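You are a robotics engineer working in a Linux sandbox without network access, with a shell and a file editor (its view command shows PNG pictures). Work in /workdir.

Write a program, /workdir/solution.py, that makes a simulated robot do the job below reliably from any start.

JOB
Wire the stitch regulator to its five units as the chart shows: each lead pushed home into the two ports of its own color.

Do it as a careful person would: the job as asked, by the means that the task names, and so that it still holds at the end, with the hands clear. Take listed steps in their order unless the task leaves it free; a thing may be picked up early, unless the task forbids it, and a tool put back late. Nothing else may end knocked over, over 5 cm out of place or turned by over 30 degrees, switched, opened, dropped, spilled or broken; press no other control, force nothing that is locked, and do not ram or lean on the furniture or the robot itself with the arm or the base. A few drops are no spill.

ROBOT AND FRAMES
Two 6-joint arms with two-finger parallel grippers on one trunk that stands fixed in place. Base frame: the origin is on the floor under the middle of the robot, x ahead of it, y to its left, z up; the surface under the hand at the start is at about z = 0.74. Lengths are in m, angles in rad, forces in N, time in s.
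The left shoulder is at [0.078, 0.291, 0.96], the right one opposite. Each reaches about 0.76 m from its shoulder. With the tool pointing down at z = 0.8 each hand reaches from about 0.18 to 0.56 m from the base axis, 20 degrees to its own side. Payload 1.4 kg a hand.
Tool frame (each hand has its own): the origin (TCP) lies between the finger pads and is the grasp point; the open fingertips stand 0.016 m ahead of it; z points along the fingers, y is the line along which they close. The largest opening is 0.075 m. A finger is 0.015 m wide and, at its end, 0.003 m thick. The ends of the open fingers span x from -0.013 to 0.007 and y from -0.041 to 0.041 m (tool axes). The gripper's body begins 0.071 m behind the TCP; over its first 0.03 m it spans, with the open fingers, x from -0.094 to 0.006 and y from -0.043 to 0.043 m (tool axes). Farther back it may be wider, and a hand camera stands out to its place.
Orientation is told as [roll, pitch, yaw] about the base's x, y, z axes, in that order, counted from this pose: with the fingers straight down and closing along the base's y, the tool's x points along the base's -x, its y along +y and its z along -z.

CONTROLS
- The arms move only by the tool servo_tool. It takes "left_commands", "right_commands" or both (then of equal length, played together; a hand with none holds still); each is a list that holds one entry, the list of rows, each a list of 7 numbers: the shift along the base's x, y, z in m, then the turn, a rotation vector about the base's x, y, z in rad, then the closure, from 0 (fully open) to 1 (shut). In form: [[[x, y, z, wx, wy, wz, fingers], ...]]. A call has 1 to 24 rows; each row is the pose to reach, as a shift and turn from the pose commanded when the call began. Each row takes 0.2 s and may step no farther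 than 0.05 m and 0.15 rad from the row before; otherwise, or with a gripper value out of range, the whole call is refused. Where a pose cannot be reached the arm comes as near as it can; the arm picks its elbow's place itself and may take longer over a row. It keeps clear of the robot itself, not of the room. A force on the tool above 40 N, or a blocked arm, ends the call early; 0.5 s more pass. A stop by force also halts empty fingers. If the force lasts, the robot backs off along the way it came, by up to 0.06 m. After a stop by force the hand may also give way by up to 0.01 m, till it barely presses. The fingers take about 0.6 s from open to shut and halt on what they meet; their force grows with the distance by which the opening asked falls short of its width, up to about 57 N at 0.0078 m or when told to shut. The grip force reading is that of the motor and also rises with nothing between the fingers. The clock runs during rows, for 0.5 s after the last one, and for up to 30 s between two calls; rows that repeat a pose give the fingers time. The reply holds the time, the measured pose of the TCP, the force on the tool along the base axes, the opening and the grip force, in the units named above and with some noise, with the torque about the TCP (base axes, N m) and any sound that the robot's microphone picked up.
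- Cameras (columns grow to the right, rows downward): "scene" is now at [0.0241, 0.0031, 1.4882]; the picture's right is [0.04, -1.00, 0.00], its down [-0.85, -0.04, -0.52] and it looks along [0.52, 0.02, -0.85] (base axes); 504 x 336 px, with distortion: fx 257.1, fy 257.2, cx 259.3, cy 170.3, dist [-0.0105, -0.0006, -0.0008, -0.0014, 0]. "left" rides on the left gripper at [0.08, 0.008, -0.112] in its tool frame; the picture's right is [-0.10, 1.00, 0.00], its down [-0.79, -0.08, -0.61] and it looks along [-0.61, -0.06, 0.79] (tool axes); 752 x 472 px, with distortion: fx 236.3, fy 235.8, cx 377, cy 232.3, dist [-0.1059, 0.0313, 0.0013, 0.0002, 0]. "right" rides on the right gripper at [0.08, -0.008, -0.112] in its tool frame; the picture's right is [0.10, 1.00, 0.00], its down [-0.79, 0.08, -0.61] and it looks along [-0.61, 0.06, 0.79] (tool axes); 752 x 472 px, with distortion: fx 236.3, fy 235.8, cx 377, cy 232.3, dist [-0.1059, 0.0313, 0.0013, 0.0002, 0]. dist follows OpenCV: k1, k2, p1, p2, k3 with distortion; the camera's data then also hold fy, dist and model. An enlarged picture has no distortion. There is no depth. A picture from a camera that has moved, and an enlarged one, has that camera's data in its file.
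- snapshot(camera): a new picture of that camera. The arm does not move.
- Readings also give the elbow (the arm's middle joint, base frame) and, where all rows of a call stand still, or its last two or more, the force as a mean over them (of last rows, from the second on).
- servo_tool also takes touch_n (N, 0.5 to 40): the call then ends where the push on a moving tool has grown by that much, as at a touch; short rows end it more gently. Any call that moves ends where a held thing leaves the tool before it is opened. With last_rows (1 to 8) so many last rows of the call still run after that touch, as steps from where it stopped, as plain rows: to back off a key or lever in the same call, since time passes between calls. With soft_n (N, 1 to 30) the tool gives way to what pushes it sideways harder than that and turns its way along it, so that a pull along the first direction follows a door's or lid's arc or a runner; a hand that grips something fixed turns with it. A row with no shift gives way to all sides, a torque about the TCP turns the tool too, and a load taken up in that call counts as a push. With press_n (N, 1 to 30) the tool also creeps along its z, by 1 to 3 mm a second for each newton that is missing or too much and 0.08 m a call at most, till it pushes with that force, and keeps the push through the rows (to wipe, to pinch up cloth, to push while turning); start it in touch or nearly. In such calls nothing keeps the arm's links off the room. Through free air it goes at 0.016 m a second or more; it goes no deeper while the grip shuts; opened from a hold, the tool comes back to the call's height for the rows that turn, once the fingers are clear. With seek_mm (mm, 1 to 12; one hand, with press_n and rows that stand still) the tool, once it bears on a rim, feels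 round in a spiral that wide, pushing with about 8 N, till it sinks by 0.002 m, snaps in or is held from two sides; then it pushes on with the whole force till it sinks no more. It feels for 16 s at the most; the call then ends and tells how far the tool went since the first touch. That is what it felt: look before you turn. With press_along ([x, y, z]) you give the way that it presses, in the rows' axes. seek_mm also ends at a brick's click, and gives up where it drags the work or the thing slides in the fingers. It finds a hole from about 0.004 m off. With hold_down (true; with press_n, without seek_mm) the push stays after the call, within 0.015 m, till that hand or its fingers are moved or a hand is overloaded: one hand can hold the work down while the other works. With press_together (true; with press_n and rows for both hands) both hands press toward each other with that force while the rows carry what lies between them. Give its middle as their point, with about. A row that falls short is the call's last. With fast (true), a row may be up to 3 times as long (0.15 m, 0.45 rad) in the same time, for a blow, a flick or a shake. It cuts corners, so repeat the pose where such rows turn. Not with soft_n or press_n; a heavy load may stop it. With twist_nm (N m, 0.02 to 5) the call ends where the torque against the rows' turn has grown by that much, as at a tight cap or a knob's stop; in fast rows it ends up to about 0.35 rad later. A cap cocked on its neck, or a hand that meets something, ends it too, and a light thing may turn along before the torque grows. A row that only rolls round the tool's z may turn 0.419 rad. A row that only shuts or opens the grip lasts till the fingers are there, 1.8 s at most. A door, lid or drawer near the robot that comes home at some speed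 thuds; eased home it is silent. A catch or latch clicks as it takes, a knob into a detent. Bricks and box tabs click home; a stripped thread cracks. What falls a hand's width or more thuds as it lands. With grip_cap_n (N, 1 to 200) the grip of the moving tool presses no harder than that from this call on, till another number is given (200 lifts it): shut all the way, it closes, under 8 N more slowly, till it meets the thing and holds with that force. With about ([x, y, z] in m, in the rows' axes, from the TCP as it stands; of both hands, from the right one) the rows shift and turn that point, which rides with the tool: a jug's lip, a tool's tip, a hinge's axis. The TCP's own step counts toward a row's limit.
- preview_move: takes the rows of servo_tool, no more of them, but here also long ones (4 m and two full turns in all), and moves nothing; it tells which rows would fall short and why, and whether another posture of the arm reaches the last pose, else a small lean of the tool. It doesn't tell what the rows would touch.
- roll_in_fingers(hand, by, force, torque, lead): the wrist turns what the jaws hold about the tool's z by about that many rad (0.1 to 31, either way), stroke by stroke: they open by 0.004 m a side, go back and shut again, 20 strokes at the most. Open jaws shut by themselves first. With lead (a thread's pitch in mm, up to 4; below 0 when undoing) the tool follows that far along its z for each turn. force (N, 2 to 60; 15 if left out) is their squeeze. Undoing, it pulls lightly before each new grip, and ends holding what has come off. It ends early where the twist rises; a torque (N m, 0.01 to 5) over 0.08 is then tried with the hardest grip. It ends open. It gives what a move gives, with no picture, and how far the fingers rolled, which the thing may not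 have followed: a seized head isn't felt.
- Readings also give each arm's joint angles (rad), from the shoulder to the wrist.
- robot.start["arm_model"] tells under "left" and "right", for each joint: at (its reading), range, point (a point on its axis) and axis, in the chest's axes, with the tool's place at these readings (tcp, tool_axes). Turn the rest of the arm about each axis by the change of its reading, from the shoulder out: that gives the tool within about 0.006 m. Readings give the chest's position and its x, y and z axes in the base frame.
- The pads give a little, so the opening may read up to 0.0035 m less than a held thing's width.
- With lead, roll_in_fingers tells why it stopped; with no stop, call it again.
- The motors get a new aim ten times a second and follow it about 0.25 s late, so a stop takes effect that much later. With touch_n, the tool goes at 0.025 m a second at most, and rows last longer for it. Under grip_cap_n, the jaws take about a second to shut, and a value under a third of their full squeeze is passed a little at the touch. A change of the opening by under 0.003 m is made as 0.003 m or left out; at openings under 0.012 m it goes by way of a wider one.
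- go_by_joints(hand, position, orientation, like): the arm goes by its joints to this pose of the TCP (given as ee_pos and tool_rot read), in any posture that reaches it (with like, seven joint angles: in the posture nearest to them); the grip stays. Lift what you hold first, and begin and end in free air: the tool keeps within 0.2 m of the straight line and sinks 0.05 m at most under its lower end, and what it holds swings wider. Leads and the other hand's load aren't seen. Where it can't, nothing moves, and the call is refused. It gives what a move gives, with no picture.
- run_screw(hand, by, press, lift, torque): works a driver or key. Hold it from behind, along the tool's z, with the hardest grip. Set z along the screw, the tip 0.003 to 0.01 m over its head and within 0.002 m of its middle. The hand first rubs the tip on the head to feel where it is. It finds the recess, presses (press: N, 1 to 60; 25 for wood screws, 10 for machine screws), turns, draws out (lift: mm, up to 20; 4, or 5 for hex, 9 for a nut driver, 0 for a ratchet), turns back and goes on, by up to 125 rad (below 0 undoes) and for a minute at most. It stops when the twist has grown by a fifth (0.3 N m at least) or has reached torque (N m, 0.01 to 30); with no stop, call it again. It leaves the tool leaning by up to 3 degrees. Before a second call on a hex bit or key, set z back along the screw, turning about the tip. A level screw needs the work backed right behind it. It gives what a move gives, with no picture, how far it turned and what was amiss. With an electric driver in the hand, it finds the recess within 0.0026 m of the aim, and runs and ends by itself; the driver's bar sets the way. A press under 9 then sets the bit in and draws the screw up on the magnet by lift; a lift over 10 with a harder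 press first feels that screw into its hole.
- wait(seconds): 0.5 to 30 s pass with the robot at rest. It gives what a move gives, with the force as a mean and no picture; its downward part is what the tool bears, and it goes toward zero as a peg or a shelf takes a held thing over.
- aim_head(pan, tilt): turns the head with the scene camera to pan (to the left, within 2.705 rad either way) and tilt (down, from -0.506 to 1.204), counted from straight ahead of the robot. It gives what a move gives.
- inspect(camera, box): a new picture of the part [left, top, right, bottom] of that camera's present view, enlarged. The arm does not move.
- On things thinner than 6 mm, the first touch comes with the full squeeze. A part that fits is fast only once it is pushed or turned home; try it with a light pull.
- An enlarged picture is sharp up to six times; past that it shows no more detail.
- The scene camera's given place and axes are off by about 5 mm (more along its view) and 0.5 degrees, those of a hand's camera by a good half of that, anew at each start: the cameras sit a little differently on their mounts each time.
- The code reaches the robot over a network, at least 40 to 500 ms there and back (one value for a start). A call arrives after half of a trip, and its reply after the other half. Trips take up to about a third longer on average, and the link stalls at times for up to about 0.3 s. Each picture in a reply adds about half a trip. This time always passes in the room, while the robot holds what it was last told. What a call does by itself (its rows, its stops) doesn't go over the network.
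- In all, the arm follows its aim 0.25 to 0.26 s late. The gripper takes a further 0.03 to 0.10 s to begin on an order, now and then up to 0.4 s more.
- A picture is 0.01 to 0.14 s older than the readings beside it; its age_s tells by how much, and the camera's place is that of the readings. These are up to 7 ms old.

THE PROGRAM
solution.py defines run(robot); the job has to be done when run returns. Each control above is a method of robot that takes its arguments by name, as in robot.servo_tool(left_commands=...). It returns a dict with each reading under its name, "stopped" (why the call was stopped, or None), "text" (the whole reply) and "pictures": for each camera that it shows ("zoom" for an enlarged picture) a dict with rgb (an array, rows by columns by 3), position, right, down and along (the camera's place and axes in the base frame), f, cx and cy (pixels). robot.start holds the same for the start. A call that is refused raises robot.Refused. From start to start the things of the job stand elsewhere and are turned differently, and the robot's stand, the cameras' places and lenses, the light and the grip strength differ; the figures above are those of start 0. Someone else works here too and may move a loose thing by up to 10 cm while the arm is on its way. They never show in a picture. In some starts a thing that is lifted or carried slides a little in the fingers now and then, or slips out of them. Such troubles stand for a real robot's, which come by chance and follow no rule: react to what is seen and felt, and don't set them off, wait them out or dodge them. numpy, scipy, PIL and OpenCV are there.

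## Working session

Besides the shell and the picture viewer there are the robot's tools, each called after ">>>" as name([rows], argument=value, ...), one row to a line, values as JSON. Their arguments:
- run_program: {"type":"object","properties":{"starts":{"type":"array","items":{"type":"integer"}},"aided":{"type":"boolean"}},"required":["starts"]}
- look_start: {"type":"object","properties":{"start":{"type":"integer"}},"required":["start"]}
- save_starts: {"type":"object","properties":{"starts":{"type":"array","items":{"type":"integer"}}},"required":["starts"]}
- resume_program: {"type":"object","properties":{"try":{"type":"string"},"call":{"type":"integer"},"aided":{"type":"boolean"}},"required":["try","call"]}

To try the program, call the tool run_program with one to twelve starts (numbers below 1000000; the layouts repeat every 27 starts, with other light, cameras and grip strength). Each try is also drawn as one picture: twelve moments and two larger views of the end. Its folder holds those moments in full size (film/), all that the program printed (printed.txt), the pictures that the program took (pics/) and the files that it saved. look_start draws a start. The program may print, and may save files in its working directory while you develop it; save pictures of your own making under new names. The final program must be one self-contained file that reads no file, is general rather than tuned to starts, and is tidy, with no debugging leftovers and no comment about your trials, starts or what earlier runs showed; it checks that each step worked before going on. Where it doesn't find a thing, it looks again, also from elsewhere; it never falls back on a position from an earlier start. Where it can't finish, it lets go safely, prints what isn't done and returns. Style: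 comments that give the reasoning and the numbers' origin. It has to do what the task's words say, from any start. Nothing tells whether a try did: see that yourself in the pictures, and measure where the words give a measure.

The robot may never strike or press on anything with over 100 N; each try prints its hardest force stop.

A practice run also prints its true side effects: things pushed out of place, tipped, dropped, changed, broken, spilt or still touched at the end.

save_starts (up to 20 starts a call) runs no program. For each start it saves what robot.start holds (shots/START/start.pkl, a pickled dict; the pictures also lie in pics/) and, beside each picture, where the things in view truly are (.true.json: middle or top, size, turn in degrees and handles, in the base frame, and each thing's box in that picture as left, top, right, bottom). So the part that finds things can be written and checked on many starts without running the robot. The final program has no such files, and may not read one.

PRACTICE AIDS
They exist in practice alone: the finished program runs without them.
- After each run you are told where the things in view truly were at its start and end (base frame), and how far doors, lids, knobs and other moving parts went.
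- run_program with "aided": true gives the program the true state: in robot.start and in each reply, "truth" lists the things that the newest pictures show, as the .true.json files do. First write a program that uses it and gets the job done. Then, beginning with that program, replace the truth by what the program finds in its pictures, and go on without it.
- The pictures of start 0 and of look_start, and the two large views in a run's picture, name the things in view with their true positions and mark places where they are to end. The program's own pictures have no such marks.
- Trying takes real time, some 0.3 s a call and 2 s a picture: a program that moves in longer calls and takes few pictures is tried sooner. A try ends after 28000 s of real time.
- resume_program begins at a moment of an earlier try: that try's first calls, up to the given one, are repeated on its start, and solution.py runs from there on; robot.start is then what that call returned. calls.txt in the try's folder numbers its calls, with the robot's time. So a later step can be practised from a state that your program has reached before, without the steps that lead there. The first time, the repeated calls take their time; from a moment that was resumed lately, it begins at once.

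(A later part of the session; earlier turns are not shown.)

>>> run_program(starts=[81,82,83,84,85,86,87,88,89,90,91,92], aided=true)

```text
start 81: the program ran to its end; ended at 990 s after 575 calls; force stops 0; side effects: none; picture: runs/044_start81/film.png
truly, at the start (base frame, m): black lead middle [0.439, 0.34, 0.743]; black plug middle [0.357, 0.412, 0.747], turned 72.0 degrees; black plug middle [0.33, 0.332, 0.747], turned 72.0 degrees; yellow lead middle [0.517, 0.195, 0.743]; yellow plug middle [0.426, 0.207, 0.747], turned 121.0 degrees; yellow plug middle [0.47, 0.135, 0.747], turned 121.0 degrees; green lead middle [0.534, 0.041, 0.754]; green plug middle [0.492, 0.065, 0.747], turned 84.0 degrees; green plug middle [0.484, -0.018, 0.747], turned 84.0 degrees; blue lead middle [0.423, -0.13, 0.743]; blue plug middle [0.334, -0.068, 0.747], turned 78.0 degrees; blue plug middle [0.316, -0.15, 0.747], turned 78.0 degrees; red lead middle [0.494, -0.267, 0.743]; red plug middle [0.389, -0.3, 0.747], turned 126.0 degrees; red plug middle [0.439, -0.368, 0.747], turned 126.0 degrees
truly, at the end (base frame, m): black lead middle [0.448, 0.267, 0.762]; black plug middle [0.53, 0.15, 0.782], turned -90.0 degrees; black plug middle [0.53, 0.385, 0.782], turned -90.0 degrees; yellow lead middle [0.516, 0.202, 0.76]; yellow plug middle [0.531, 0.305, 0.782], turned -90.0 degrees; yellow plug middle [0.531, 0.1, 0.782], turned -90.0 degrees; green lead middle [0.482, 0.132, 0.799]; green plug middle [0.531, 0.05, 0.782], turned -90.0 degrees; green plug middle [0.531, 0.228, 0.782], turned -89.0 degrees; blue lead middle [0.507, -0.057, 0.762]; blue plug middle [0.529, 0.0, 0.782], turned -90.0 degrees; blue plug middle [0.529,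 -0.155, 0.782], turned -90.0 degrees; red lead middle [0.471, -0.166, 0.762]; red plug middle [0.54, -0.05, 0.782], turned -90.0 degrees; red plug middle [0.54, -0.265, 0.782], turned -90.0 degrees
All ten plugs are home.
calls 575 clock 986.9

start 82: the program ran to its end; ended at 998 s after 652 calls; force stops 1, the hardest at 40 N; side effects: none; picture: runs/044_start82/film.png
truly, at the start (base frame, m): black lead middle [0.478, 0.405, 0.743]; black plug middle [0.427, 0.458, 0.747], turned 79.0 degrees; black plug middle [0.411, 0.375, 0.747], turned 79.0 degrees; yellow lead middle [0.469, 0.252, 0.743]; yellow plug middle [0.383, 0.304, 0.747], turned 112.0 degrees; yellow plug middle [0.414, 0.226, 0.747], turned 112.0 degrees; green lead middle [0.386, 0.155, 0.743]; green plug middle [0.276, 0.133, 0.747], turned 127.0 degrees; green plug middle [0.326, 0.066, 0.747], turned 127.0 degrees; blue lead middle [0.479, -0.029, 0.743]; blue plug middle [0.407, 0.015, 0.747], turned 121.0 degrees; blue plug middle [0.451, -0.056, 0.747], turned 121.0 degrees; red lead middle [0.493, -0.217, 0.744]; red plug middle [0.439, -0.21, 0.747], turned 96.0 degrees; red plug middle [0.448, -0.294, 0.747], turned 96.0 degrees
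truly, at the end (base frame, m): black lead middle [0.441, 0.306, 0.771]; black plug middle [0.48, 0.435, 0.782], turned -90.0 degrees; black plug middle [0.48, 0.2, 0.782], turned -90.0 degrees; yellow lead middle [0.445, 0.269, 0.762]; yellow plug middle [0.481, 0.355, 0.782], turned -90.0 degrees; yellow plug middle [0.481, 0.15, 0.782], turned -90.0 degrees; green lead middle [0.403, 0.193, 0.766]; green plug middle [0.481, 0.1, 0.782], turned -90.0 degrees; green plug middle [0.481, 0.278, 0.782], turned -90.0 degrees; blue lead middle [0.441, -0.042, 0.764]; blue plug middle [0.479, 0.05, 0.782], turned -90.0 degrees; blue plug middle [0.479, -0.105, 0.782], turned -90.0 degrees; red lead middle [0.44, -0.104, 0.771]; red plug middle [0.49, 0.0, 0.782], turned -90.0 degrees; red plug middle [0.49, -0.215, 0.782], turned -91.0 degrees
283 SETBACK no free way
298 SETBACK stopped in row 2 (left hand): the force on the tool passed its limit at 40 N (the readings are from after the stop); the commanded pose is
462 SETBACK the fingers do not hold the plug alone
513 SETBACK the fingers do not hold the plug alone
All ten plugs are home.
calls 652 clock 994.6

start 83: the program ran to its end; ended at 2180 s after 1027 calls; force stops 0; side effects: none; picture: runs/044_start83/film.png
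truly, at the start (base frame, m): black lead middle [0.46, 0.373, 0.743]; black plug middle [0.387, 0.463, 0.747], turned 87.0 degrees; black plug middle [0.382, 0.379, 0.747], turned 87.0 degrees; yellow lead middle [0.468, 0.157, 0.743]; yellow plug middle [0.405, 0.132, 0.747], turned 101.0 degrees; yellow plug middle [0.42, 0.049, 0.747], turned 102.0 degrees; green lead middle [0.371, 0.07, 0.743]; green plug middle [0.273, 0.139, 0.747], turned 82.0 degrees; green plug middle [0.263, 0.056, 0.747], turned 83.0 degrees; blue lead middle [0.469, -0.086, 0.743]; blue plug middle [0.379, -0.055, 0.747], turned 125.0 degrees; blue plug middle [0.428, -0.124, 0.747], turned 125.0 degrees; red lead middle [0.444, -0.232, 0.743]; red plug middle [0.341, -0.178, 0.747], turned 89.0 degrees; red plug middle [0.339, -0.262, 0.747], turned 89.0 degrees; quilting thread cone middle [0.425, 0.6, 0.79], turned -90.0 degrees
truly, at the end (base frame, m): black lead middle [0.402, 0.275, 0.761]; black plug middle [0.48, 0.15, 0.782], turned -90.0 degrees; black plug middle [0.48, 0.385, 0.782], turned -90.0 degrees; yellow lead middle [0.454, 0.203, 0.76]; yellow plug middle [0.481, 0.305, 0.782], turned -90.0 degrees; yellow plug middle [0.481, 0.1, 0.782], turned -90.0 degrees; green lead middle [0.371, 0.07, 0.743]; green plug middle [0.273, 0.139, 0.747], turned 82.0 degrees; green plug middle [0.263, 0.056, 0.747], turned 83.0 degrees; blue lead middle [0.468, -0.098, 0.761]; blue plug middle [0.479, 0.0, 0.782], turned -90.0 degrees; blue plug middle [0.479, -0.155, 0.782], turned -90.0 degrees; red lead middle [0.444, -0.16, 0.756]; red plug middle [0.49, -0.05, 0.782], turned -89.0 degrees; red plug middle [0.425, -0.261, 0.751], turned 7.0 degrees
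421 SETBACK no free way
498 SETBACK the plug did not go in
634 SETBACK the fingers do not hold the plug alone
Not done: the green lead is not home in its unit; the green lead is not home in the regulator; the red lead is not home in its unit.
calls 1027 clock 2176.2

start 84: the program ran to its end; ended at 976 s after 626 calls; force stops 0; side effects: none; picture: runs/044_start84/film.png
truly, at the start (base frame, m): black lead middle [0.438, 0.276, 0.743]; black plug middle [0.344, 0.331, 0.747], turned 84.0 degrees; black plug middle [0.334, 0.248, 0.747], turned 82.0 degrees; yellow lead middle [0.476, 0.113, 0.743]; yellow plug middle [0.395, 0.152, 0.747], turned 113.0 degrees; yellow plug middle [0.428, 0.075, 0.747], turned 113.0 degrees; green lead middle [0.474, -0.055, 0.743]; green plug middle [0.402, -0.033, 0.747], turned 110.0 degrees; green plug middle [0.43, -0.112, 0.747], turned 110.0 degrees; blue lead middle [0.444, -0.205, 0.743]; blue plug middle [0.342, -0.182, 0.747], turned 102.0 degrees; blue plug middle [0.36, -0.264, 0.747], turned 102.0 degrees; red lead middle [0.447, -0.34, 0.743]; red plug middle [0.333, -0.331, 0.747], turned 120.0 degrees; red plug middle [0.376, -0.404, 0.747], turned 120.0 degrees; wiring chart middle [0.731, -0.133, 0.873], turned -96.0 degrees
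truly, at the end (base frame, m): black lead middle [0.445, 0.166, 0.76]; black plug middle [0.48, 0.285, 0.782], turned -90.0 degrees; black plug middle [0.48, 0.05, 0.782], turned -90.0 degrees; yellow lead middle [0.461, 0.096, 0.761]; yellow plug middle [0.481, 0.205, 0.782], turned -90.0 degrees; yellow plug middle [0.481, 0.0, 0.782], turned -90.0 degrees; green lead middle [0.424, 0.028, 0.771]; green plug middle [0.482, 0.128, 0.782], turned -90.0 degrees; green plug middle [0.482, -0.05, 0.782], turned -90.0 degrees; blue lead middle [0.466, -0.198, 0.762]; blue plug middle [0.479, -0.1, 0.782], turned -90.0 degrees; blue plug middle [0.479, -0.255, 0.782], turned -90.0 degrees; red lead middle [0.426, -0.257, 0.759]; red plug middle [0.49, -0.15, 0.782], turned -90.0 degrees; red plug middle [0.49, -0.365, 0.782], turned -90.0 degrees; quilting thread cone middle [0.425, 0.5, 0.79], turned -90.0 degrees
251 SETBACK no free way
All ten plugs are home.
calls 626 clock 973.6

start 85: the program ran to its end; ended at 831 s after 529 calls; force stops 0; side effects: none; picture: runs/044_start85/film.png
truly, at the start (base frame, m): black lead middle [0.489, 0.351, 0.743]; black plug middle [0.399, 0.405, 0.747], turned 79.0 degrees; black plug middle [0.384, 0.322, 0.747], turned 79.0 degrees; yellow lead middle [0.523, 0.144, 0.744]; yellow plug middle [0.481, 0.143, 0.747], turned 73.0 degrees; yellow plug middle [0.457, 0.063, 0.747], turned 73.0 degrees; green lead middle [0.479, 0.055, 0.743]; green plug middle [0.366, 0.079, 0.747], turned 115.0 degrees; green plug middle [0.402, 0.004, 0.747], turned 115.0 degrees; blue lead middle [0.499, -0.112, 0.743]; blue plug middle [0.415, -0.081, 0.747], turned 80.0 degrees; blue plug middle [0.401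, -0.164, 0.747], turned 80.0 degrees; red lead middle [0.446, -0.263, 0.743]; red plug middle [0.344, -0.211, 0.747], turned 85.0 degrees; red plug middle [0.337, -0.295, 0.747], turned 85.0 degrees
truly, at the end (base frame, m): black lead middle [0.448, 0.265, 0.763]; black plug middle [0.53, 0.15, 0.782], turned -90.0 degrees; black plug middle [0.53, 0.385, 0.782], turned -90.0 degrees; yellow lead middle [0.496, 0.205, 0.764]; yellow plug middle [0.531, 0.305, 0.782], turned -90.0 degrees; yellow plug middle [0.531, 0.1, 0.782], turned -90.0 degrees; green lead middle [0.487, 0.124, 0.769]; green plug middle [0.531, 0.05, 0.782], turned -90.0 degrees; green plug middle [0.531, 0.228, 0.782], turned -90.0 degrees; blue lead middle [0.518, -0.093, 0.762]; blue plug middle [0.529, 0.0, 0.782], turned -90.0 degrees; blue plug middle [0.53, -0.155, 0.782], turned -90.0 degrees; red lead middle [0.505, -0.155, 0.76]; red plug middle [0.54, -0.05, 0.782], turned -90.0 degrees; red plug middle [0.54, -0.265, 0.782], turned -90.0 degrees
398 SETBACK no free way
All ten plugs are home.
calls 529 clock 827.7

start 86: the program ran to its end; ended at 1195 s after 638 calls; force stops 0; side effects: none; picture: runs/044_start86/film.png
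truly, at the start (base frame, m): black lead middle [0.452, 0.374, 0.745]; black plug middle [0.389, 0.471, 0.747], turned 75.0 degrees; black plug middle [0.367, 0.39, 0.747], turned 75.0 degrees; yellow lead middle [0.456, 0.236, 0.745]; yellow plug middle [0.402, 0.341, 0.747], turned 69.0 degrees; yellow plug middle [0.372, 0.263, 0.747], turned 69.0 degrees; green lead middle [0.411, 0.059, 0.743]; green plug middle [0.304, 0.089, 0.747], turned 97.0 degrees; green plug middle [0.314, 0.006, 0.747], turned 97.0 degrees; blue lead middle [0.466, -0.095, 0.743]; blue plug middle [0.383, -0.047, 0.747], turned 92.0 degrees; blue plug middle [0.386, -0.13, 0.747], turned 92.0 degrees; red lead middle [0.47, -0.257, 0.743]; red plug middle [0.372, -0.252, 0.747], turned 118.0 degrees; red plug middle [0.411, -0.326, 0.747], turned 118.0 degrees; wiring chart middle [0.713, 0.092, 0.873], turned -92.0 degrees
truly, at the end (base frame, m): black lead middle [0.429, 0.26, 0.769]; black plug middle [0.48, 0.15, 0.782], turned -90.0 degrees; black plug middle [0.48, 0.385, 0.782], turned 91.0 degrees; yellow lead middle [0.435, 0.221, 0.763]; yellow plug middle [0.481, 0.305, 0.782], turned -90.0 degrees; yellow plug middle [0.481, 0.1, 0.782], turned -90.0 degrees; green lead middle [0.425, 0.171, 0.766]; green plug middle [0.481, 0.05, 0.782], turned 89.0 degrees; green plug middle [0.481, 0.228, 0.782], turned -90.0 degrees; blue lead middle [0.469, -0.091, 0.76]; blue plug middle [0.479, 0.0, 0.782], turned -90.0 degrees; blue plug middle [0.479, -0.155, 0.782], turned -90.0 degrees; red lead middle [0.428, -0.161, 0.76]; red plug middle [0.49, -0.05, 0.782], turned -90.0 degrees; red plug middle [0.49, -0.265, 0.782], turned -90.0 degrees
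All ten plugs are home.
calls 638 clock 1190.9

start 87: the program ran to its end; ended at 1023 s after 655 calls; force stops 0; side effects: none; picture: runs/044_start87/film.png
truly, at the start (base frame, m): black lead middle [0.41, 0.462, 0.743]; black plug middle [0.302, 0.469, 0.747], turned 109.0 degrees; black plug middle [0.329, 0.39, 0.747], turned 109.0 degrees; yellow lead middle [0.389, 0.267, 0.743]; yellow plug middle [0.279, 0.267, 0.747], turned 112.0 degrees; yellow plug middle [0.311, 0.189, 0.747], turned 112.0 degrees; green lead middle [0.469, 0.074, 0.743]; green plug middle [0.433, 0.102, 0.747], turned 52.0 degrees; green plug middle [0.381, 0.036, 0.747], turned 52.0 degrees; blue lead middle [0.476, -0.064, 0.744]; blue plug middle [0.436, -0.024, 0.747], turned 65.0 degrees; blue plug middle [0.4, -0.1, 0.747], turned 65.0 degrees; red lead middle [0.472, -0.213, 0.743]; red plug middle [0.388, -0.215, 0.747], turned 118.0 degrees; red plug middle [0.428, -0.289, 0.747], turned 118.0 degrees
truly, at the end (base frame, m): black lead middle [0.42, 0.302, 0.764]; black plug middle [0.48, 0.2, 0.782], turned -90.0 degrees; black plug middle [0.48, 0.435, 0.782], turned 90.0 degrees; yellow lead middle [0.456, 0.259, 0.767]; yellow plug middle [0.481, 0.355, 0.782], turned -90.0 degrees; yellow plug middle [0.481, 0.15, 0.782], turned -90.0 degrees; green lead middle [0.443, 0.194, 0.779]; green plug middle [0.481, 0.278, 0.782], turned -90.0 degrees; green plug middle [0.481, 0.1, 0.782], turned -90.0 degrees; blue lead middle [0.467, -0.035, 0.761]; blue plug middle [0.479, 0.05, 0.782], turned -90.0 degrees; blue plug middle [0.48, -0.105, 0.782], turned -90.0 degrees; red lead middle [0.425, -0.11, 0.767]; red plug middle [0.49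, 0.0, 0.782], turned -90.0 degrees; red plug middle [0.49, -0.215, 0.782], turned -90.0 degrees
349 SETBACK stopped in row 5 (right hand): the held thing left the tool; the commanded pose is now the measured one
363 SETBACK the fingers do not hold the plug alone
377 SETBACK the fingers do not hold the plug alone
431 SETBACK the plug did not go in
All ten plugs are home.
calls 655 clock 1020.1

start 88: the program ran to its end; ended at 1665 s after 879 calls; force stops 0; side effects: none; picture: runs/044_start88/film.png
truly, at the start (base frame, m): black lead middle [0.514, 0.371, 0.743]; black plug middle [0.463, 0.461, 0.747], turned 65.0 degrees; black plug middle [0.427, 0.385, 0.747], turned 65.0 degrees; yellow lead middle [0.507, 0.149, 0.743]; yellow plug middle [0.427, 0.141, 0.747], turned 95.0 degrees; yellow plug middle [0.434, 0.057, 0.747], turned 95.0 degrees; green lead middle [0.43, 0.063, 0.743]; green plug middle [0.318, 0.102, 0.747], turned 104.0 degrees; green plug middle [0.338, 0.021, 0.747], turned 104.0 degrees; blue lead middle [0.518, -0.106, 0.743]; blue plug middle [0.442, -0.072, 0.747], turned 88.0 degrees; blue plug middle [0.44, -0.156, 0.747], turned 88.0 degrees; red lead middle [0.507, -0.273, 0.743]; red plug middle [0.439, -0.235, 0.747], turned 63.0 degrees; red plug middle [0.401, -0.31, 0.747], turned 63.0 degrees
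truly, at the end (base frame, m): black lead middle [0.503, 0.241, 0.786]; black plug middle [0.53, 0.385, 0.782], turned -90.0 degrees; black plug middle [0.529, 0.15, 0.782], turned -90.0 degrees; yellow lead middle [0.481, 0.207, 0.768]; yellow plug middle [0.531, 0.1, 0.782], turned 90.0 degrees; yellow plug middle [0.531, 0.305, 0.782], turned -89.0 degrees; green lead middle [0.467, 0.149, 0.765]; green plug middle [0.531, 0.05, 0.782], turned -90.0 degrees; green plug middle [0.531, 0.228, 0.782], turned -90.0 degrees; blue lead middle [0.512, -0.087, 0.758]; blue plug middle [0.53, 0.0, 0.782], turned -90.0 degrees; blue plug middle [0.529, -0.155, 0.782], turned -90.0 degrees; red lead middle [0.491, -0.155, 0.761]; red plug middle [0.54, -0.05, 0.782], turned -90.0 degrees; red plug middle [0.54, -0.265, 0.782], turned -90.0 degrees
612 SETBACK the fingers did not get round the plug
709 SETBACK the plug lies otherwise than planned
722 SETBACK the fingers do not hold the plug alone
737 SETBACK the fingers do not hold the plug alone
All ten plugs are home.
calls 879 clock 1660.8

start 89: the program ran to its end; ended at 1273 s after 854 calls; force stops 0; side effects: none; picture: runs/044_start89/film.png
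truly, at the start (base frame, m): black lead middle [0.411, 0.321, 0.743]; black plug middle [0.311, 0.363, 0.747], turned 90.0 degrees; black plug middle [0.311, 0.279, 0.747], turned 90.0 degrees; yellow lead middle [0.451, 0.187, 0.743]; yellow plug middle [0.347, 0.224, 0.747], turned 93.0 degrees; yellow plug middle [0.351, 0.141, 0.747], turned 93.0 degrees; green lead middle [0.512, 0.014, 0.743]; green plug middle [0.424, 0.074, 0.747], turned 94.0 degrees; green plug middle [0.43, -0.01, 0.747], turned 94.0 degrees; blue lead middle [0.441, -0.117, 0.743]; blue plug middle [0.334, -0.134, 0.747], turned 122.0 degrees; blue plug middle [0.378, -0.205, 0.747], turned 122.0 degrees; red lead middle [0.514, -0.306, 0.743]; red plug middle [0.426, -0.269, 0.747], turned 85.0 degrees; red plug middle [0.419, -0.353, 0.747], turned 85.0 degrees
truly, at the end (base frame, m): black lead middle [0.452, 0.218, 0.76]; black plug middle [0.53, 0.335, 0.782], turned -90.0 degrees; black plug middle [0.53, 0.1, 0.782], turned -90.0 degrees; yellow lead middle [0.476, 0.145, 0.764]; yellow plug middle [0.531, 0.255, 0.782], turned -90.0 degrees; yellow plug middle [0.531, 0.05, 0.782], turned -90.0 degrees; green lead middle [0.477, 0.118, 0.76]; green plug middle [0.531, 0.0, 0.782], turned 90.0 degrees; green plug middle [0.531, 0.178, 0.782], turned -89.0 degrees; blue lead middle [0.436, -0.126, 0.76]; blue plug middle [0.529, -0.205, 0.782], turned -90.0 degrees; blue plug middle [0.529, -0.05, 0.782], turned -90.0 degrees; red lead middle [0.469, -0.208, 0.757]; red plug middle [0.54, -0.1, 0.782], turned -90.0 degrees; red plug middle [0.54, -0.315, 0.782], turned -90.0 degrees; quilting thread cone middle [0.475, 0.55, 0.79], turned -90.0 degrees
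248 SETBACK the plug did not go in
259 SETBACK the plug lies otherwise than planned
380 SETBACK the plug did not go in
390 SETBACK the plug lies otherwise than planned
506 SETBACK the plug did not go in
548 SETBACK no free way
All ten plugs are home.
calls 854 clock 1270.5

start 90: the program ran to its end; ended at 1292 s after 623 calls; force stops 0; side effects: none; picture: runs/044_start90/film.png
truly, at the start (base frame, m): black lead middle [0.468, 0.31, 0.743]; black plug middle [0.386, 0.37, 0.747], turned 68.0 degrees; black plug middle [0.354, 0.292, 0.747], turned 68.0 degrees; yellow lead middle [0.517, 0.203, 0.743]; yellow plug middle [0.432, 0.25, 0.747], turned 93.0 degrees; yellow plug middle [0.436, 0.166, 0.747], turned 93.0 degrees; green lead middle [0.477, 0.04, 0.743]; green plug middle [0.391, 0.109, 0.747], turned 74.0 degrees; green plug middle [0.367, 0.029, 0.747], turned 74.0 degrees; blue lead middle [0.476, -0.117, 0.743]; blue plug middle [0.389, -0.052, 0.747], turned 76.0 degrees; blue plug middle [0.369, -0.134, 0.747], turned 76.0 degrees; red lead middle [0.513, -0.257, 0.743]; red plug middle [0.44, -0.21, 0.747], turned 69.0 degrees; red plug middle [0.41, -0.288, 0.747], turned 69.0 degrees
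truly, at the end (base frame, m): black lead middle [0.474, 0.261, 0.762]; black plug middle [0.53, 0.385, 0.782], turned -90.0 degrees; black plug middle [0.529, 0.15, 0.783], turned -90.0 degrees; yellow lead middle [0.494, 0.197, 0.757]; yellow plug middle [0.531, 0.305, 0.782], turned -90.0 degrees; yellow plug middle [0.531, 0.1, 0.782], turned -90.0 degrees; green lead middle [0.503, 0.12, 0.762]; green plug middle [0.531, 0.228, 0.782], turned -90.0 degrees; green plug middle [0.531, 0.05, 0.782], turned -90.0 degrees; blue lead middle [0.502, -0.088, 0.764]; blue plug middle [0.529, 0.0, 0.782], turned -91.0 degrees; blue plug middle [0.529, -0.155, 0.782], turned -90.0 degrees; red lead middle [0.507, -0.149, 0.759]; red plug middle [0.54, -0.05, 0.782], turned -90.0 degrees; red plug middle [0.54, -0.265, 0.782], turned -90.0 degrees
19 SETBACK no free way
All ten plugs are home.
calls 623 clock 1287.1

start 91: the program ran to its end; ended at 1329 s after 684 calls; force stops 0; side effects: none; picture: runs/044_start91/film.png
truly, at the start (base frame, m): black lead middle [0.424, 0.352, 0.743]; black plug middle [0.311, 0.362, 0.747], turned 114.0 degrees; black plug middle [0.345, 0.285, 0.747], turned 114.0 degrees; yellow lead middle [0.507, 0.224, 0.743]; yellow plug middle [0.46, 0.333, 0.748], turned 67.0 degrees; yellow plug middle [0.428, 0.256, 0.747], turned 67.0 degrees; green lead middle [0.526, 0.049, 0.743]; green plug middle [0.451, 0.076, 0.747], turned 109.0 degrees; green plug middle [0.478, -0.004, 0.747], turned 109.0 degrees; blue lead middle [0.425, -0.049, 0.743]; blue plug middle [0.336, 0.025, 0.747], turned 85.0 degrees; blue plug middle [0.328, -0.059, 0.747], turned 85.0 degrees; red lead middle [0.517, -0.269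, 0.743]; red plug middle [0.431, -0.256, 0.747], turned 92.0 degrees; red plug middle [0.433, -0.34, 0.747], turned 92.0 degrees
truly, at the end (base frame, m): black lead middle [0.483, 0.273, 0.76]; black plug middle [0.53, 0.385, 0.782], turned -90.0 degrees; black plug middle [0.53, 0.15, 0.782], turned -90.0 degrees; yellow lead middle [0.511, 0.195, 0.767]; yellow plug middle [0.531, 0.305, 0.782], turned -90.0 degrees; yellow plug middle [0.531, 0.1, 0.782], turned -90.0 degrees; green lead middle [0.508, 0.171, 0.763]; green plug middle [0.531, 0.05, 0.782], turned 89.0 degrees; green plug middle [0.531, 0.228, 0.782], turned -90.0 degrees; blue lead middle [0.472, -0.112, 0.767]; blue plug middle [0.53, -0.155, 0.782], turned -90.0 degrees; blue plug middle [0.529, 0.0, 0.782], turned 90.0 degrees; red lead middle [0.472, -0.159, 0.76]; red plug middle [0.54, -0.05, 0.782], turned -90.0 degrees; red plug middle [0.54, -0.265, 0.782], turned -90.0 degrees
348 SETBACK the fingers do not hold the plug alone
All ten plugs are home.
calls 684 clock 1323.9

start 92: the program ran to its end; ended at 914 s after 584 calls; force stops 0; side effects: none; picture: runs/044_start92/film.png
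truly, at the start (base frame, m): black lead middle [0.468, 0.395, 0.743]; black plug middle [0.386, 0.425, 0.747], turned 99.0 degrees; black plug middle [0.398, 0.342, 0.747], turned 99.0 degrees; yellow lead middle [0.408, 0.226, 0.743]; yellow plug middle [0.314, 0.284, 0.747], turned 80.0 degrees; yellow plug middle [0.3, 0.202, 0.747], turned 80.0 degrees; green lead middle [0.45, 0.102, 0.743]; green plug middle [0.342, 0.114, 0.747], turned 116.0 degrees; green plug middle [0.379, 0.039, 0.747], turned 116.0 degrees; blue lead middle [0.433, -0.016, 0.743]; blue plug middle [0.326, -0.03, 0.747], turned 120.0 degrees; blue plug middle [0.367, -0.103, 0.747], turned 120.0 degrees; red lead middle [0.469, -0.194, 0.743]; red plug middle [0.373, -0.165, 0.747], turned 113.0 degrees; red plug middle [0.405, -0.243, 0.747], turned 113.0 degrees
truly, at the end (base frame, m): black lead middle [0.43, 0.315, 0.757]; black plug middle [0.48, 0.435, 0.782], turned -90.0 degrees; black plug middle [0.48, 0.2, 0.782], turned -90.0 degrees; yellow lead middle [0.421, 0.259, 0.762]; yellow plug middle [0.482, 0.355, 0.782], turned -90.0 degrees; yellow plug middle [0.481, 0.15, 0.782], turned -90.0 degrees; green lead middle [0.449, 0.224, 0.764]; green plug middle [0.481, 0.1, 0.782], turned 89.0 degrees; green plug middle [0.481, 0.278, 0.782], turned -91.0 degrees; blue lead middle [0.386, -0.026, 0.759]; blue plug middle [0.48, -0.105, 0.782], turned -90.0 degrees; blue plug middle [0.479, 0.05, 0.782], turned -90.0 degrees; red lead middle [0.429, -0.112, 0.768]; red plug middle [0.49, 0.0, 0.782], turned -90.0 degrees; red plug middle [0.49, -0.215, 0.782], turned -90.0 degrees
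100 SETBACK the fingers do not hold the plug alone
488 SETBACK the fingers do not hold the plug alone
All ten plugs are home.
calls 584 clock 911.5
```

```bash
cd /workdir && python3 brief.py 044_start83 | cut -c1-220
```

```text
   [9] bla(-112,329 179) bla(-107,412 178) yel(-88,83 190) yel(-73,0 195) gre(-230,6 173) gre(-220,89 173) blu(-116,-105 215) blu(-67,-174 215) red(-146,-311 178) red(-144,-227 178) yel>gre
9 5.0 left blue (-116,-105 215) B 15 -> (-186,-44 105) g   [34] blu(-186,-47 158) blu(-75,-177 229) 
34 2.9 right blue (-186,-47 158) A 3 -> (-186,-47 118) 6 g g t1.7 f P! P   [83] blu(-76,-187 213) 
83 3.5 right blue (-76,-187 213) B 25 -> (-80,-270 285) g   [99] blu(-80,-268 284) 
99 0.8 right blue (-80,-268 284) A 38 ->  8 g t-0. f P! P   [133]  
133 3.3 left yellow (-88,83 190) B 15 -> (-87,230 75) g   [149] yel(-94,230 83) 
149 0.3 left yellow (-94,230 83) A 35 ->  1 g t1.3 f P! P   [183]  
183 0.0 left yellow (-17,255 0) A 35 ->  1 g P P P   [205]  
205 0.0 left yellow (-17,255 0) A 35 ->  1 g P P P   [227]  
227 0.0 left yellow (-17,255 0) A 35 ->  1 g P P P   [250]  
250 5.5 right yellow (-73,0 194) B 25 -> (-80,75 270) g   [266] yel(-94,56 295) 
266 0.0 left yellow (-17,255 0) A 35 ->  1 g P P P   [288]  
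288 2.4 left yellow (-94,56 296) A 35 ->  4 g t0.7 f P! P   [323]  
323 5.1 left black (-107,412 179) B 3 -> (-170,454 105) g   [339] bla(-166,443 151) bla(-135,334 176) 
339 2.8 left black (-166,443 151) A 3 -> (-166,443 113) 3 g g g t1.7 f P! P   [386] bla(-152,294 96) 
386 0.6 left black (-152,294 96) A 35 ->  0 g t1.6 f P! P   [420]  
420 4.1 left red (-144,-228 178) B 25 -> (-186,-123 90) **  no free way   [425]  
425 4.5 right red (-146,-311 178) B -12 -> (-131,-443 285) g   [441] red(-132,-436 237) 
441 3.4 right red (-132,-436 237) A 20 -> (-132,-406 268) 7 g g t-7.4 t-8. t-7.8 t-7.4 **  the plug did not go in   [505] red(-154,-216 143) red(-130,-409 308) 
505 2.1 right red (-130,-409 308) A 35 ->  7 g TIP   [520] red(-156,-459 313) red(-156,-225 121) 
520 2.8 right red (-156,-225 121) A 20 -> (-142,-224 60) 7 g g t1.3 f P P! P   [563] red(-203,-293 310) 
563 1.8 right red (-203,-293 310) A 20 -> (-177,-269 323) 9 g TIP   [579] red(-75,-309 340) 
579 1.2 right red (-75,-309 340) A 35 ->  9 g TIP   [596] red(-85,-245 312) 
596 2.0 right red (-85,-245 312) A 35 ->  9 g TIP   [611] red(-78,-254 300) 
611 0.4 right red (-78,-254 300) A 35 ->  9 g TIP   [626] red(-81,-244 305) 
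626 3.4 right red (-81,-244 305) A 35 ->  9 g **  the fingers do not hold the plug alone   [640] red(-81,-264 311) 
640 0.0 right blue (-16,-205 0) A 38 ->  8 g P P P   [662]  
662 4.8 right red (-81,-264 311) A 35 ->  9 g TIP   [677] red(-96,-286 323) 
677 1.4 right red (-96,-286 323) A 35 ->  9 g TIP   [692] red(-68,-244 299) 
692 3.9 right red (-68,-244 299) A 35 ->  9 g TIP   [707] red(-72,-281 317) 
707 3.3 right red (-72,-281 317) A 35 ->  9 g TIP   [722] red(-82,-279 150) red(-54,-297 331) 
722 1.5 right red (-54,-297 331) A 35 ->  9 g TIP   [737] red(-87,-295 325) 
737 2.9 right red (-87,-295 325) A 35 ->  9 g TIP   [752] red(-64,-226 338) 
752 5.0 right red (-64,-226 338) A 42 -> (-80,-320 315) g TIP   [767] red(-107,-278 135) red(-87,-303 325) 
767 4.3 right red (-87,-303 325) A 35 ->  9 g TIP   [782] red(-69,-243 300) 
782 4.8 left red (-69,-243 300) A 42 -> (-80,-320 300) g TIP   [798] red(-137,-287 307) 
798 0.5 right red (-137,-287 307) A 35 ->  9 g TIP   [813] red(-80,-242 285) 
813 1.2 right red (-80,-242 285) A 35 ->  9 g TIP   [828] red(-81,-279 150) red(-55,-296 332) 
828 3.0 right red (-55,-296 332) A 35 ->  9 g TIP   [843] red(-76,-244 284) 
843 3.5 right red (-76,-244 284) A 35 ->  9 g TIP   [858]  
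858 5.0 right red (-78,-244 286) A 35 ->  9 g TIP   [873] red(-69,-243 300) 
873 5.2 right red (-69,-243 300) B -12 -> (-80,-320 300) g TIP   [889] red(-85,-278 300) 
889 1.6 right red (-85,-278 300) A 35 ->  9 g TIP   [904] red(-80,-242 281) 
904 5.5 left red (-80,-242 281) A 42 -> (-80,-320 300) g TIP   [919] red(-171,-221 264) 
919 2.7 right red (-171,-221 264) A 3 -> (-136,-238 288) 9 g TIP   [935] red(-80,-279 311) 
935 6.1 left red (-80,-279 311) A 42 -> (-80,-320 300) g TIP   [950] red(-148,-243 277) 
950 2.7 right red (-148,-243 277) A 20 -> (-118,-243 298) 9 g TIP   [966] red(-94,-248 124) red(-77,-272 316) 
966 5.3 right red (-77,-272 316) A 35 ->  9 g TIP   [981] red(-61,-294 335) 
981 4.5 right red (-61,-294 335) A 35 ->  9 g TIP   [997] red(-84,-278 148) 
997 6.0 right red (-58,-297 330) A 35 ->  9 g TIP   [1012] red(-97,-281 311) 
1012 3.5 right red (-97,-281 311) A 35 ->  9 g TIP   [1027] red(-67,-302 277) 
```

```bash
cd /workdir && cat src/i_plan.py src/h_layout.py
```

```text
# ---------------------------------------------------------------------------
# What to do next. The plugs lie with their tips toward the robot, and a wrist rolls only 120 degrees
# either way. So most plugs are first taken backward, laid down pointing sideways, and taken anew.
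# ---------------------------------------------------------------------------
CABLE = 0.31                                # length of a cable between its plugs
CARRY = PORT_Z + 0.03                       # at this height a held plug passes over those that are in
# A grasp of a plug, and the port to push it into or the spot to lay it on. With both, it is set down on that
# spot on its way to the port and taken anew with the pitch for plugging in. The spare spots serve for
# tipping it over, should it not lie flat.
Step = namedtuple("Step", "cost hand colour plug backward pitch port spot spare", defaults=[()])


def direction(start, end):
    return np.arctan2(*(end - start)[1::-1])


class Planner:
    def __init__(self, hands, space):
        self.hands, self.space = hands, space
        self.tried = []                     # the steps so far: a plug that still lies as it did asks for another way
        self.failures = Counter()           # by colour
        self.current = None                 # the colour in work
        self.clearings = Counter()          # by colour: how many plugs were moved out of its way
        self.pushes = Counter()             # by port: how often its plug was pushed again
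        # What it costs each hand to serve each port: an arm pushes best straight ahead.
        self.serves = {}
        for hand, n in itertools.product(hands, range(len(PORTS))):
            q = hand.joints_for(grasp_pose(space.home(n), False, PLUGGING_PITCH[n]))
            if hand.room(q) > 0.15 and abs(q[0]) < np.radians(48):
                self.serves[hand, n] = (q[0] / np.radians(35)) ** 2

    def under_lead(self, colour, point):
        """Whether a point lies where a lead will hang between its ports (half an ellipse), or so near
        that the fingers would not get by."""
        a, b = (PORTS[n][1] for n in ports_of(colour))
        depth = 0.43 * np.sqrt(CABLE ** 2 - (a - b) ** 2)
        x, y, _ = self.space.row.inv()(point)
        return np.hypot((y - (a + b) / 2) / (abs(a - b) / 2 + 0.045), min(x + 0.05, 0) / (depth + 0.015)) < 1

    def task(self, colour, plug, loose):
        """The plug's port, the turn that brings it there without a loop in the cable, and the point
        from which the cable leads to it."""
        row, ports = self.space.row, ports_of(colour)
        empty = self.space.empty(colour)
        others = [other for other in loose if other is not plug]
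        if len(empty) == 1:
            port, = empty
            first = self.space.port(sum(ports) - port)
            end, anchor = first([-0.04, 0, 0]), first([-0.08, 0, 0])
            to_left = port == ports[0]
        else:
            # Each plug turns away from the other, which gets the port that is nearer to it.
            other = others[0] if others else plug @ level([-0.2, 0, 0], np.pi)
            port = max(empty, key=lambda n: np.linalg.norm(self.space.port(n).p - other.p))
            end, anchor = other.p, other([-0.07, 0, 0])
            anchor = anchor - row.R[:, 0] * max(row.inv()(anchor)[0] + 0.03, 0)
            to_left = np.sin(direction(end, plug.p) - row.heading()) > 0
        chord = (direction(end, plug.p) - row.heading()) % (2 * np.pi)
        heading = chord + wrap(plug.heading() - row.heading() - chord)
        return port, (0 if to_left else 2 * np.pi) - heading, anchor

    def penalty(self, hand, plug, backward):
        return sum(1.5 if step.hand is hand and step.backward == backward else 0.5
                   for step in self.tried if np.linalg.norm((step.plug - plug) * [1, 1, 1, 0, 0, 0.1]) < 0.022)

    def pluggings(self, colour, plug, port):
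        """The grasps from which a hand can go on to the port, as steps, cheapest first. More upright
        fingers reach plugs that are turned 35 degrees farther, but have to take them anew on the way."""
        way = 3 * np.linalg.norm(self.space.port(port).p - plug.p)
        steps = [Step(self.serves[hand, port] + way + self.penalty(hand, plug, False) + 0.9 * (pitch < 0.5),
                      hand, colour, plug, False, pitch, port, None)
                 for hand in self.hands for pitch in (PLUGGING_PITCH[port], *np.radians([20, 3, -12, -25]))
                 if (hand, port) in self.serves and abs(wrap(plug.heading() - direction(hand.points[0], plug.p))) < 2.3]
        return (step for step in sorted(steps, key=lambda step: step.cost)
                if self.space.allows(step.hand, grasp_pose(plug, False, step.pitch), 1))

    def plugging(self, layout, colour, plug, port):
        """The cheapest step that ends with the plug in its port, or None."""
        row, end = self.space.row, self.space.port(port)([-0.10, 0, 0])
        finished = [other for other in COLOURS if not self.space.empty(other)]
        spots = []
        for part, dx, dy, turned in itertools.product((0, 0.25, 0.5, 0.75, 1), (0, -0.03, 0.03), (0, -0.03, 0.03), (0.25, 0.5, 0.75, 1)):
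            place = plug.p + part * (end - plug.p) + row.R @ [dx, dy, 0]
            spot = level([*place[:2], TABLE + BODY[2]], plug.heading() - turned * wrap(plug.heading() - row.heading()))
            if TABLE_EDGE + 0.045 < row.inv()(spot.p)[0] < -0.07:
                cost = 25 * layout.clutter(colour, spot, 0.036, 0.027) + sum(self.under_lead(lead, spot.p) for lead in finished)
                spots.append((cost + 0.2 * turned + 6 * np.linalg.norm(spot.p - plug.p), spot))
        spots.sort(key=lambda item: item[0])
        for step in self.pluggings(colour, plug, port):
            if step.pitch == PLUGGING_PITCH[port]:
                return step
            for cost, spot in spots:
                if all(self.space.allows(step.hand, grasp_pose(spot, False, pitch), 1) for pitch in (PLUGGING_PITCH[port], step.pitch)):
                    return step._replace(cost=step.cost + cost, spot=spot)
        return None

    def spots(self, layout, colour, to_turn, anchor, avoid=None):
        """Where the plug could be laid, as (cost, pose, turn left to do), cheapest first. The cable is
        springy: a plug stays as it is laid only if it points away from the anchor on a nearly taut cable."""
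        row, sense = self.space.row, np.sign(to_turn)
        finished = [other for other in COLOURS if not self.space.empty(other)]
        spots = []
        for left, bend, reach in itertools.product(np.radians(np.arange(30, max(np.degrees(abs(to_turn)), 170), 15)),
                                                   np.radians([-20, 0, 15, 30, 45, 60]), (0.10, 0.14, 0.18, 0.22)):
            heading = row.heading() - sense * left
            place = level(anchor, heading - sense * bend)([reach, 0, 0])
            spot = level([*place[:2], TABLE + BODY[2]], heading)
            if not TABLE_EDGE + 0.045 < row.inv()(spot.p)[0] < -0.07 or avoid and self.under_lead(avoid, spot.p):
                continue
            cost = (bend / np.radians(55)) ** 2 + ((reach - 0.22) / 0.11) ** 2 + 0.4 * left
            cost += 25 * layout.clutter(colour, spot, 0.036, 0.027) + sum(self.under_lead(lead, spot.p) for lead in finished)
            spots.append((cost, spot, left))
        return sorted(spots, key=lambda item: item[0])

    def laying(self, layout, colour, plug, loose, avoid=None):
        """The cheapest step that lays the plug better, and from under the lead to avoid; or None."""
        port, to_turn, anchor = self.task(colour, plug, loose)
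        sense = np.sign(to_turn)
        for margin in (1, 0.3):
            grasps = [(self.penalty(hand, plug, backward) + 1 - margin, hand, backward, pitch)
                      for hand in self.hands for backward in (True, False) for pitch in np.radians([15, 3, 25, -12, 35, 42, -25])
                      if self.space.allows(hand, grasp_pose(plug, backward, pitch), margin)]
            if grasps:
                break
        best = None
        for cost, spot, left in self.spots(layout, colour, to_turn, anchor, avoid) if grasps else []:
            if best and cost >= best.cost:
                break
            # It should be fit to be plugged in from there, though the cable swings it back by up to 33 degrees.
            following = [left + swing < 3 and
                         next(self.pluggings(colour, level(spot.p, spot.heading() - sense * swing), port), None)
                         for swing in np.radians([5, 20, 33])]
            if not any(following) and not avoid and left > abs(to_turn) - 0.9:
                continue
            cost += np.mean([step.cost if step else 2.5 + left for step in following])
            for extra, hand, backward, pitch in sorted(grasps, key=lambda grasp: grasp[0]):
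                if best and cost + extra >= best.cost:
                    break
                # The wrist has to roll the way that the plug is to turn.
                yaw = wrap(plug.heading() + np.pi * backward) + to_turn - sense * left
                goal = grasp_pose(spot, backward, pitch)
                if abs(yaw) < np.pi and self.space.allows(hand, goal, 1) and self.space.route(
                        hand, goal, CARRY, hand.joints_for(grasp_pose(plug, backward, pitch))):
                    best = Step(cost + extra, hand, colour, plug, backward, pitch, None, spot)
        return best and best._replace(cost=best.cost + 1.5)

    def step_for(self, layout, colour, loose):
        steps = []
        for plug in loose:
            port, to_turn, _ = self.task(colour, plug, loose)
            # A lead that has cost many steps is let go the other way round too, which leaves a loop in it.
            stubborn = sum(step.colour == colour for step in self.tried) > 9
            step = self.plugging(layout, colour, plug, port) if abs(to_turn) < np.pi or stubborn else None
            if not step or step.cost > 2.5:
                steps.append(self.laying(layout, colour, plug, loose))
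            steps.append(step)
        # Fingers that come down on another lead would catch it, and so would a plug that is lifted from under one.
        steps = [step._replace(cost=step.cost + 10 * layout.clutter(colour, step.plug, 0.018, 0.021)
                               + 4 * layout.pinned(colour, step.plug)) for step in steps if step]
        return min(steps, key=lambda step: step.cost, default=None)

    def with_spare_spots(self, layout, step, loose):
        """They turn the plug about as the step would, and lie well back from the table's edge: a plug that
        is tipped over tumbles by up to 80 mm."""
        _, to_turn, anchor = self.task(step.colour, step.plug, loose[step.colour])
        return step._replace(spare=[spot for _, spot, _ in self.spots(layout, step.colour, to_turn, anchor)
                                    if self.space.row.inv()(spot.p)[0] > TABLE_EDGE + 0.12
                                    and abs(wrap(spot.heading() - (step.spot or step.plug).heading())) < 1.3])

    def pushing(self, layout):
        """The step for a plug that stands in its port but is not home, or None."""
        for number in sorted(layout.not_home(self.space), key=self.pushes.__getitem__):
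            hands = sorted((hand for hand in self.hands if (hand, number) in self.serves), key=lambda hand: self.serves[hand, number])
            if hands and self.pushes[number] < 4:
                hand = hands[self.pushes[number] // 2 % len(hands)]
                self.pushes[number] += 1
                plug = self.space.home(number) @ level([-max(layout.seated[number][0], 0), 0, 0], 0)
                return Step(0, hand, PORTS[number][0], plug, False, PLUGGING_PITCH[number], number, None)
        return None

    def next_step(self, layout, loose, insist=False):
        """A lead that is begun is finished first, and one that lies on another before that one. Else the one
        that would bury the fewest plugs comes next, and those plugs are moved out beforehand. With insist,
        no other lead is turned to while one is half done."""
        def buried(colour):
            return [(other, plug) for other in COLOURS for plug in loose[other]
                    if other != colour and self.under_lead(colour, plug.p)]

        def rank(colour):
            covered = [np.exp(-min(np.linalg.norm(spot - plug.p[:2]) for plug in loose[colour]) / 0.08)
                       for upper, lower, spot in layout.crossings if lower == colour and loose[upper]]
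            return (self.failures[colour] // 3 - 4 * (colour in half_done) - 4 * (colour == self.current) + len(buried(colour))
                    + 2.5 * bool(covered) + 5 * max(covered, default=0), -max(plug.p[0] for plug in loose[colour]))

        half_done = [colour for colour in COLOURS if len(self.space.empty(colour)) == 1]
        for colour in sorted((colour for colour in insist and half_done or COLOURS if loose[colour]), key=rank):
            step = self.step_for(layout, colour, loose[colour])
            if not step:
                continue
            self.current = colour
            for other, plug in buried(colour) if self.clearings[colour] < 3 else []:
                clearing = layout.pinned(other, plug) < 0.4 and self.laying(layout, other, plug, loose[other], avoid=colour)
                if clearing:
                    self.clearings[colour] += 1
                    step = clearing
                    break
            return self.with_spare_spots(layout, step, loose)
        return None


class Layout:
    """What the head sees: the loose plugs, best first, where each lead covers the table and where it lies
    under another one, and how far the plugs in the ports are from home."""
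    STEP = 0.001

    def __init__(self, head, space, zoom=3.4, least=1.1):
        row = space.row
        xs = row.p[0] + np.arange(TABLE_EDGE - 0.02, -0.004, self.STEP)
        ys = row.p[1] + np.arange(-0.54, 0.54, self.STEP)
        self.corner = np.array([xs[0], ys[0]])
        self.cover = {colour: np.zeros((len(ys), len(xs)), "f4") for colour in COLOURS}
        light = np.zeros((len(ys), len(xs)), "f4")
        self.seated, self.moved = {}, set()
        found = {colour: [] for colour in COLOURS}
        for along in (0.33, 0.0, -0.33):
            view = head.look(row([-0.13, along * 0.96, -0.04]), zoom)
            low, high = row([TABLE_EDGE, along - 0.18, 0])[:2], row([-0.01, along + 0.18, 0])[:2]
            for number in space.filled:
                if abs(PORTS[number][1] - along) < 0.165:
                    short, share = self.seated[number] = self.standing_out(view, space, number)
                    # From the same pose of the head, a plug that has not moved is seen again within 0.7 mm.
                    if share > 0.5 and short > space.first_seen[number].setdefault(head.aimed, short) + 0.0011:
                        self.moved.add(number)
            light = np.maximum(light, np.multiply(*view.warp(view.rgb.max(2), plane(xs, ys, TABLE + 0.004))))
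            for colour in COLOURS:
                cover, seen = from_above(view, colour, xs, ys, TABLE + 0.004, dark=0.52)
                self.cover[colour] = np.maximum(self.cover[colour], cover * seen)
                for score, plug in find_plugs(view, colour, low, high, 0.00125)[:4]:
                    plug, share = fit_plug(view, plug, colour, [0.003, 0.003, 0.0005, 0.005, 0.005, 0.12], (0.003, 0.002))
                    plugged = [view.project(space.home(n).p) for n in space.filled if PORTS[n][0] == colour]
                    if (row.inv()(plug.p)[0] < -0.018 and score + share > least
                            and all(np.linalg.norm(view.project(plug.p) - spot) > 0.024 * view.f[0] for spot in plugged)):
                        found[colour].append((score + share, plug))
        self.plugs = {}
        for colour, plugs in found.items():
            plugs.sort(key=lambda item: -item[0])
            self.plugs[colour] = [(score, plug) for n, (score, plug) in enumerate(plugs)
                                  if all(np.linalg.norm(plug.p - other.p) > 0.016 for _, other in plugs[:n])]
        # Blur tints the black cable where it crosses a coloured one; it is still much darker.
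        for colour in COLOURS[1:]:
            has = self.cover[colour] > 0.5
            dark = has & (light < 0.55 * np.median(light[has] if has.any() else 0))
            self.cover[colour][dark], self.cover["black"][dark] = 0, 1
        self.crossings = [crossing for colour in COLOURS for crossing in self.gaps(colour)]

    @staticmethod
    def standing_out(view, space, number):
        """How far a port's plug is from home, by the outline of its rear, and the share of that which fits."""
        colour = PORTS[number][0]
        fits = [fit_plug(view, space.home(number) @ level([-short, 0, 0], 0), colour, [0.003, 0.001, 0.0002, 0.002, 0.002, 0.002],
                         hidden=lambda points, _: points[:, 0] > 0.005) for short in np.arange(0, TIPS[colour][0], 0.005)]
        plug, share = max([(fits[0][0], fits[0][1] + 0.1)] + fits[1:], key=lambda item: item[1])
        return -space.home(number).inv()(plug.p)[0], share

    def not_home(self, space):
        """The filled ports whose plug has been pulled at, is seen to stand out, or was neither heard to snap
        in nor seen home. A plug that is home is seen within 2 mm of its place."""
        return [number for number, (short, share) in self.seated.items() if number in self.moved
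                or (short > 0.0022 and share > 0.6) or (number not in space.snapped and (short > 0.0015 or share < 0.5))]

    def gaps(self, colour):
        """Where another lead lies on this one, which then shows in pieces: (upper lead, this lead, spot)."""
        count, labels, stats, _ = cv2.connectedComponentsWithStats((self.cover[colour] > 0.5).astype("u1"))
        pieces = [np.argwhere(labels == n)[:, ::-1] for n in range(1, count) if np.hypot(*stats[n, 2:4]) * self.STEP > 0.024]
        for a, b in itertools.combinations(pieces, 2):
            apart = cdist(a, b)
            i, k = np.unravel_index(apart.argmin(), apart.shape)
            line = np.linspace(a[i], b[k], 9)[2:-2]
            cover, upper = max((sample(self.cover[other], line).mean(), other) for other in COLOURS if other != colour)
            if apart[i, k] * self.STEP < 0.026 and cover > 0.4:
                yield upper, colour, self.corner + self.STEP * line.mean(0)

    def pinned(self, colour, plug):
        """From 0 to about 1: how surely lifting this plug would drag another lead along."""
        return max((np.exp(-np.linalg.norm(spot - plug.p[:2]) / 0.08) for _, under, spot in self.crossings if under == colour), default=0)

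    def clutter(self, colour, plug, length, width):
        """The share of a patch round a plug that other leads cover."""
        patch = np.array([[a, b, 0] for a in np.arange(-length, length, 0.003) for b in np.arange(-width, width, 0.003)])
        spots = (plug(patch)[:, :2] - self.corner) / self.STEP
        return sum(sample(cover, spots).mean() for other, cover in self.cover.items() if other != colour)
```

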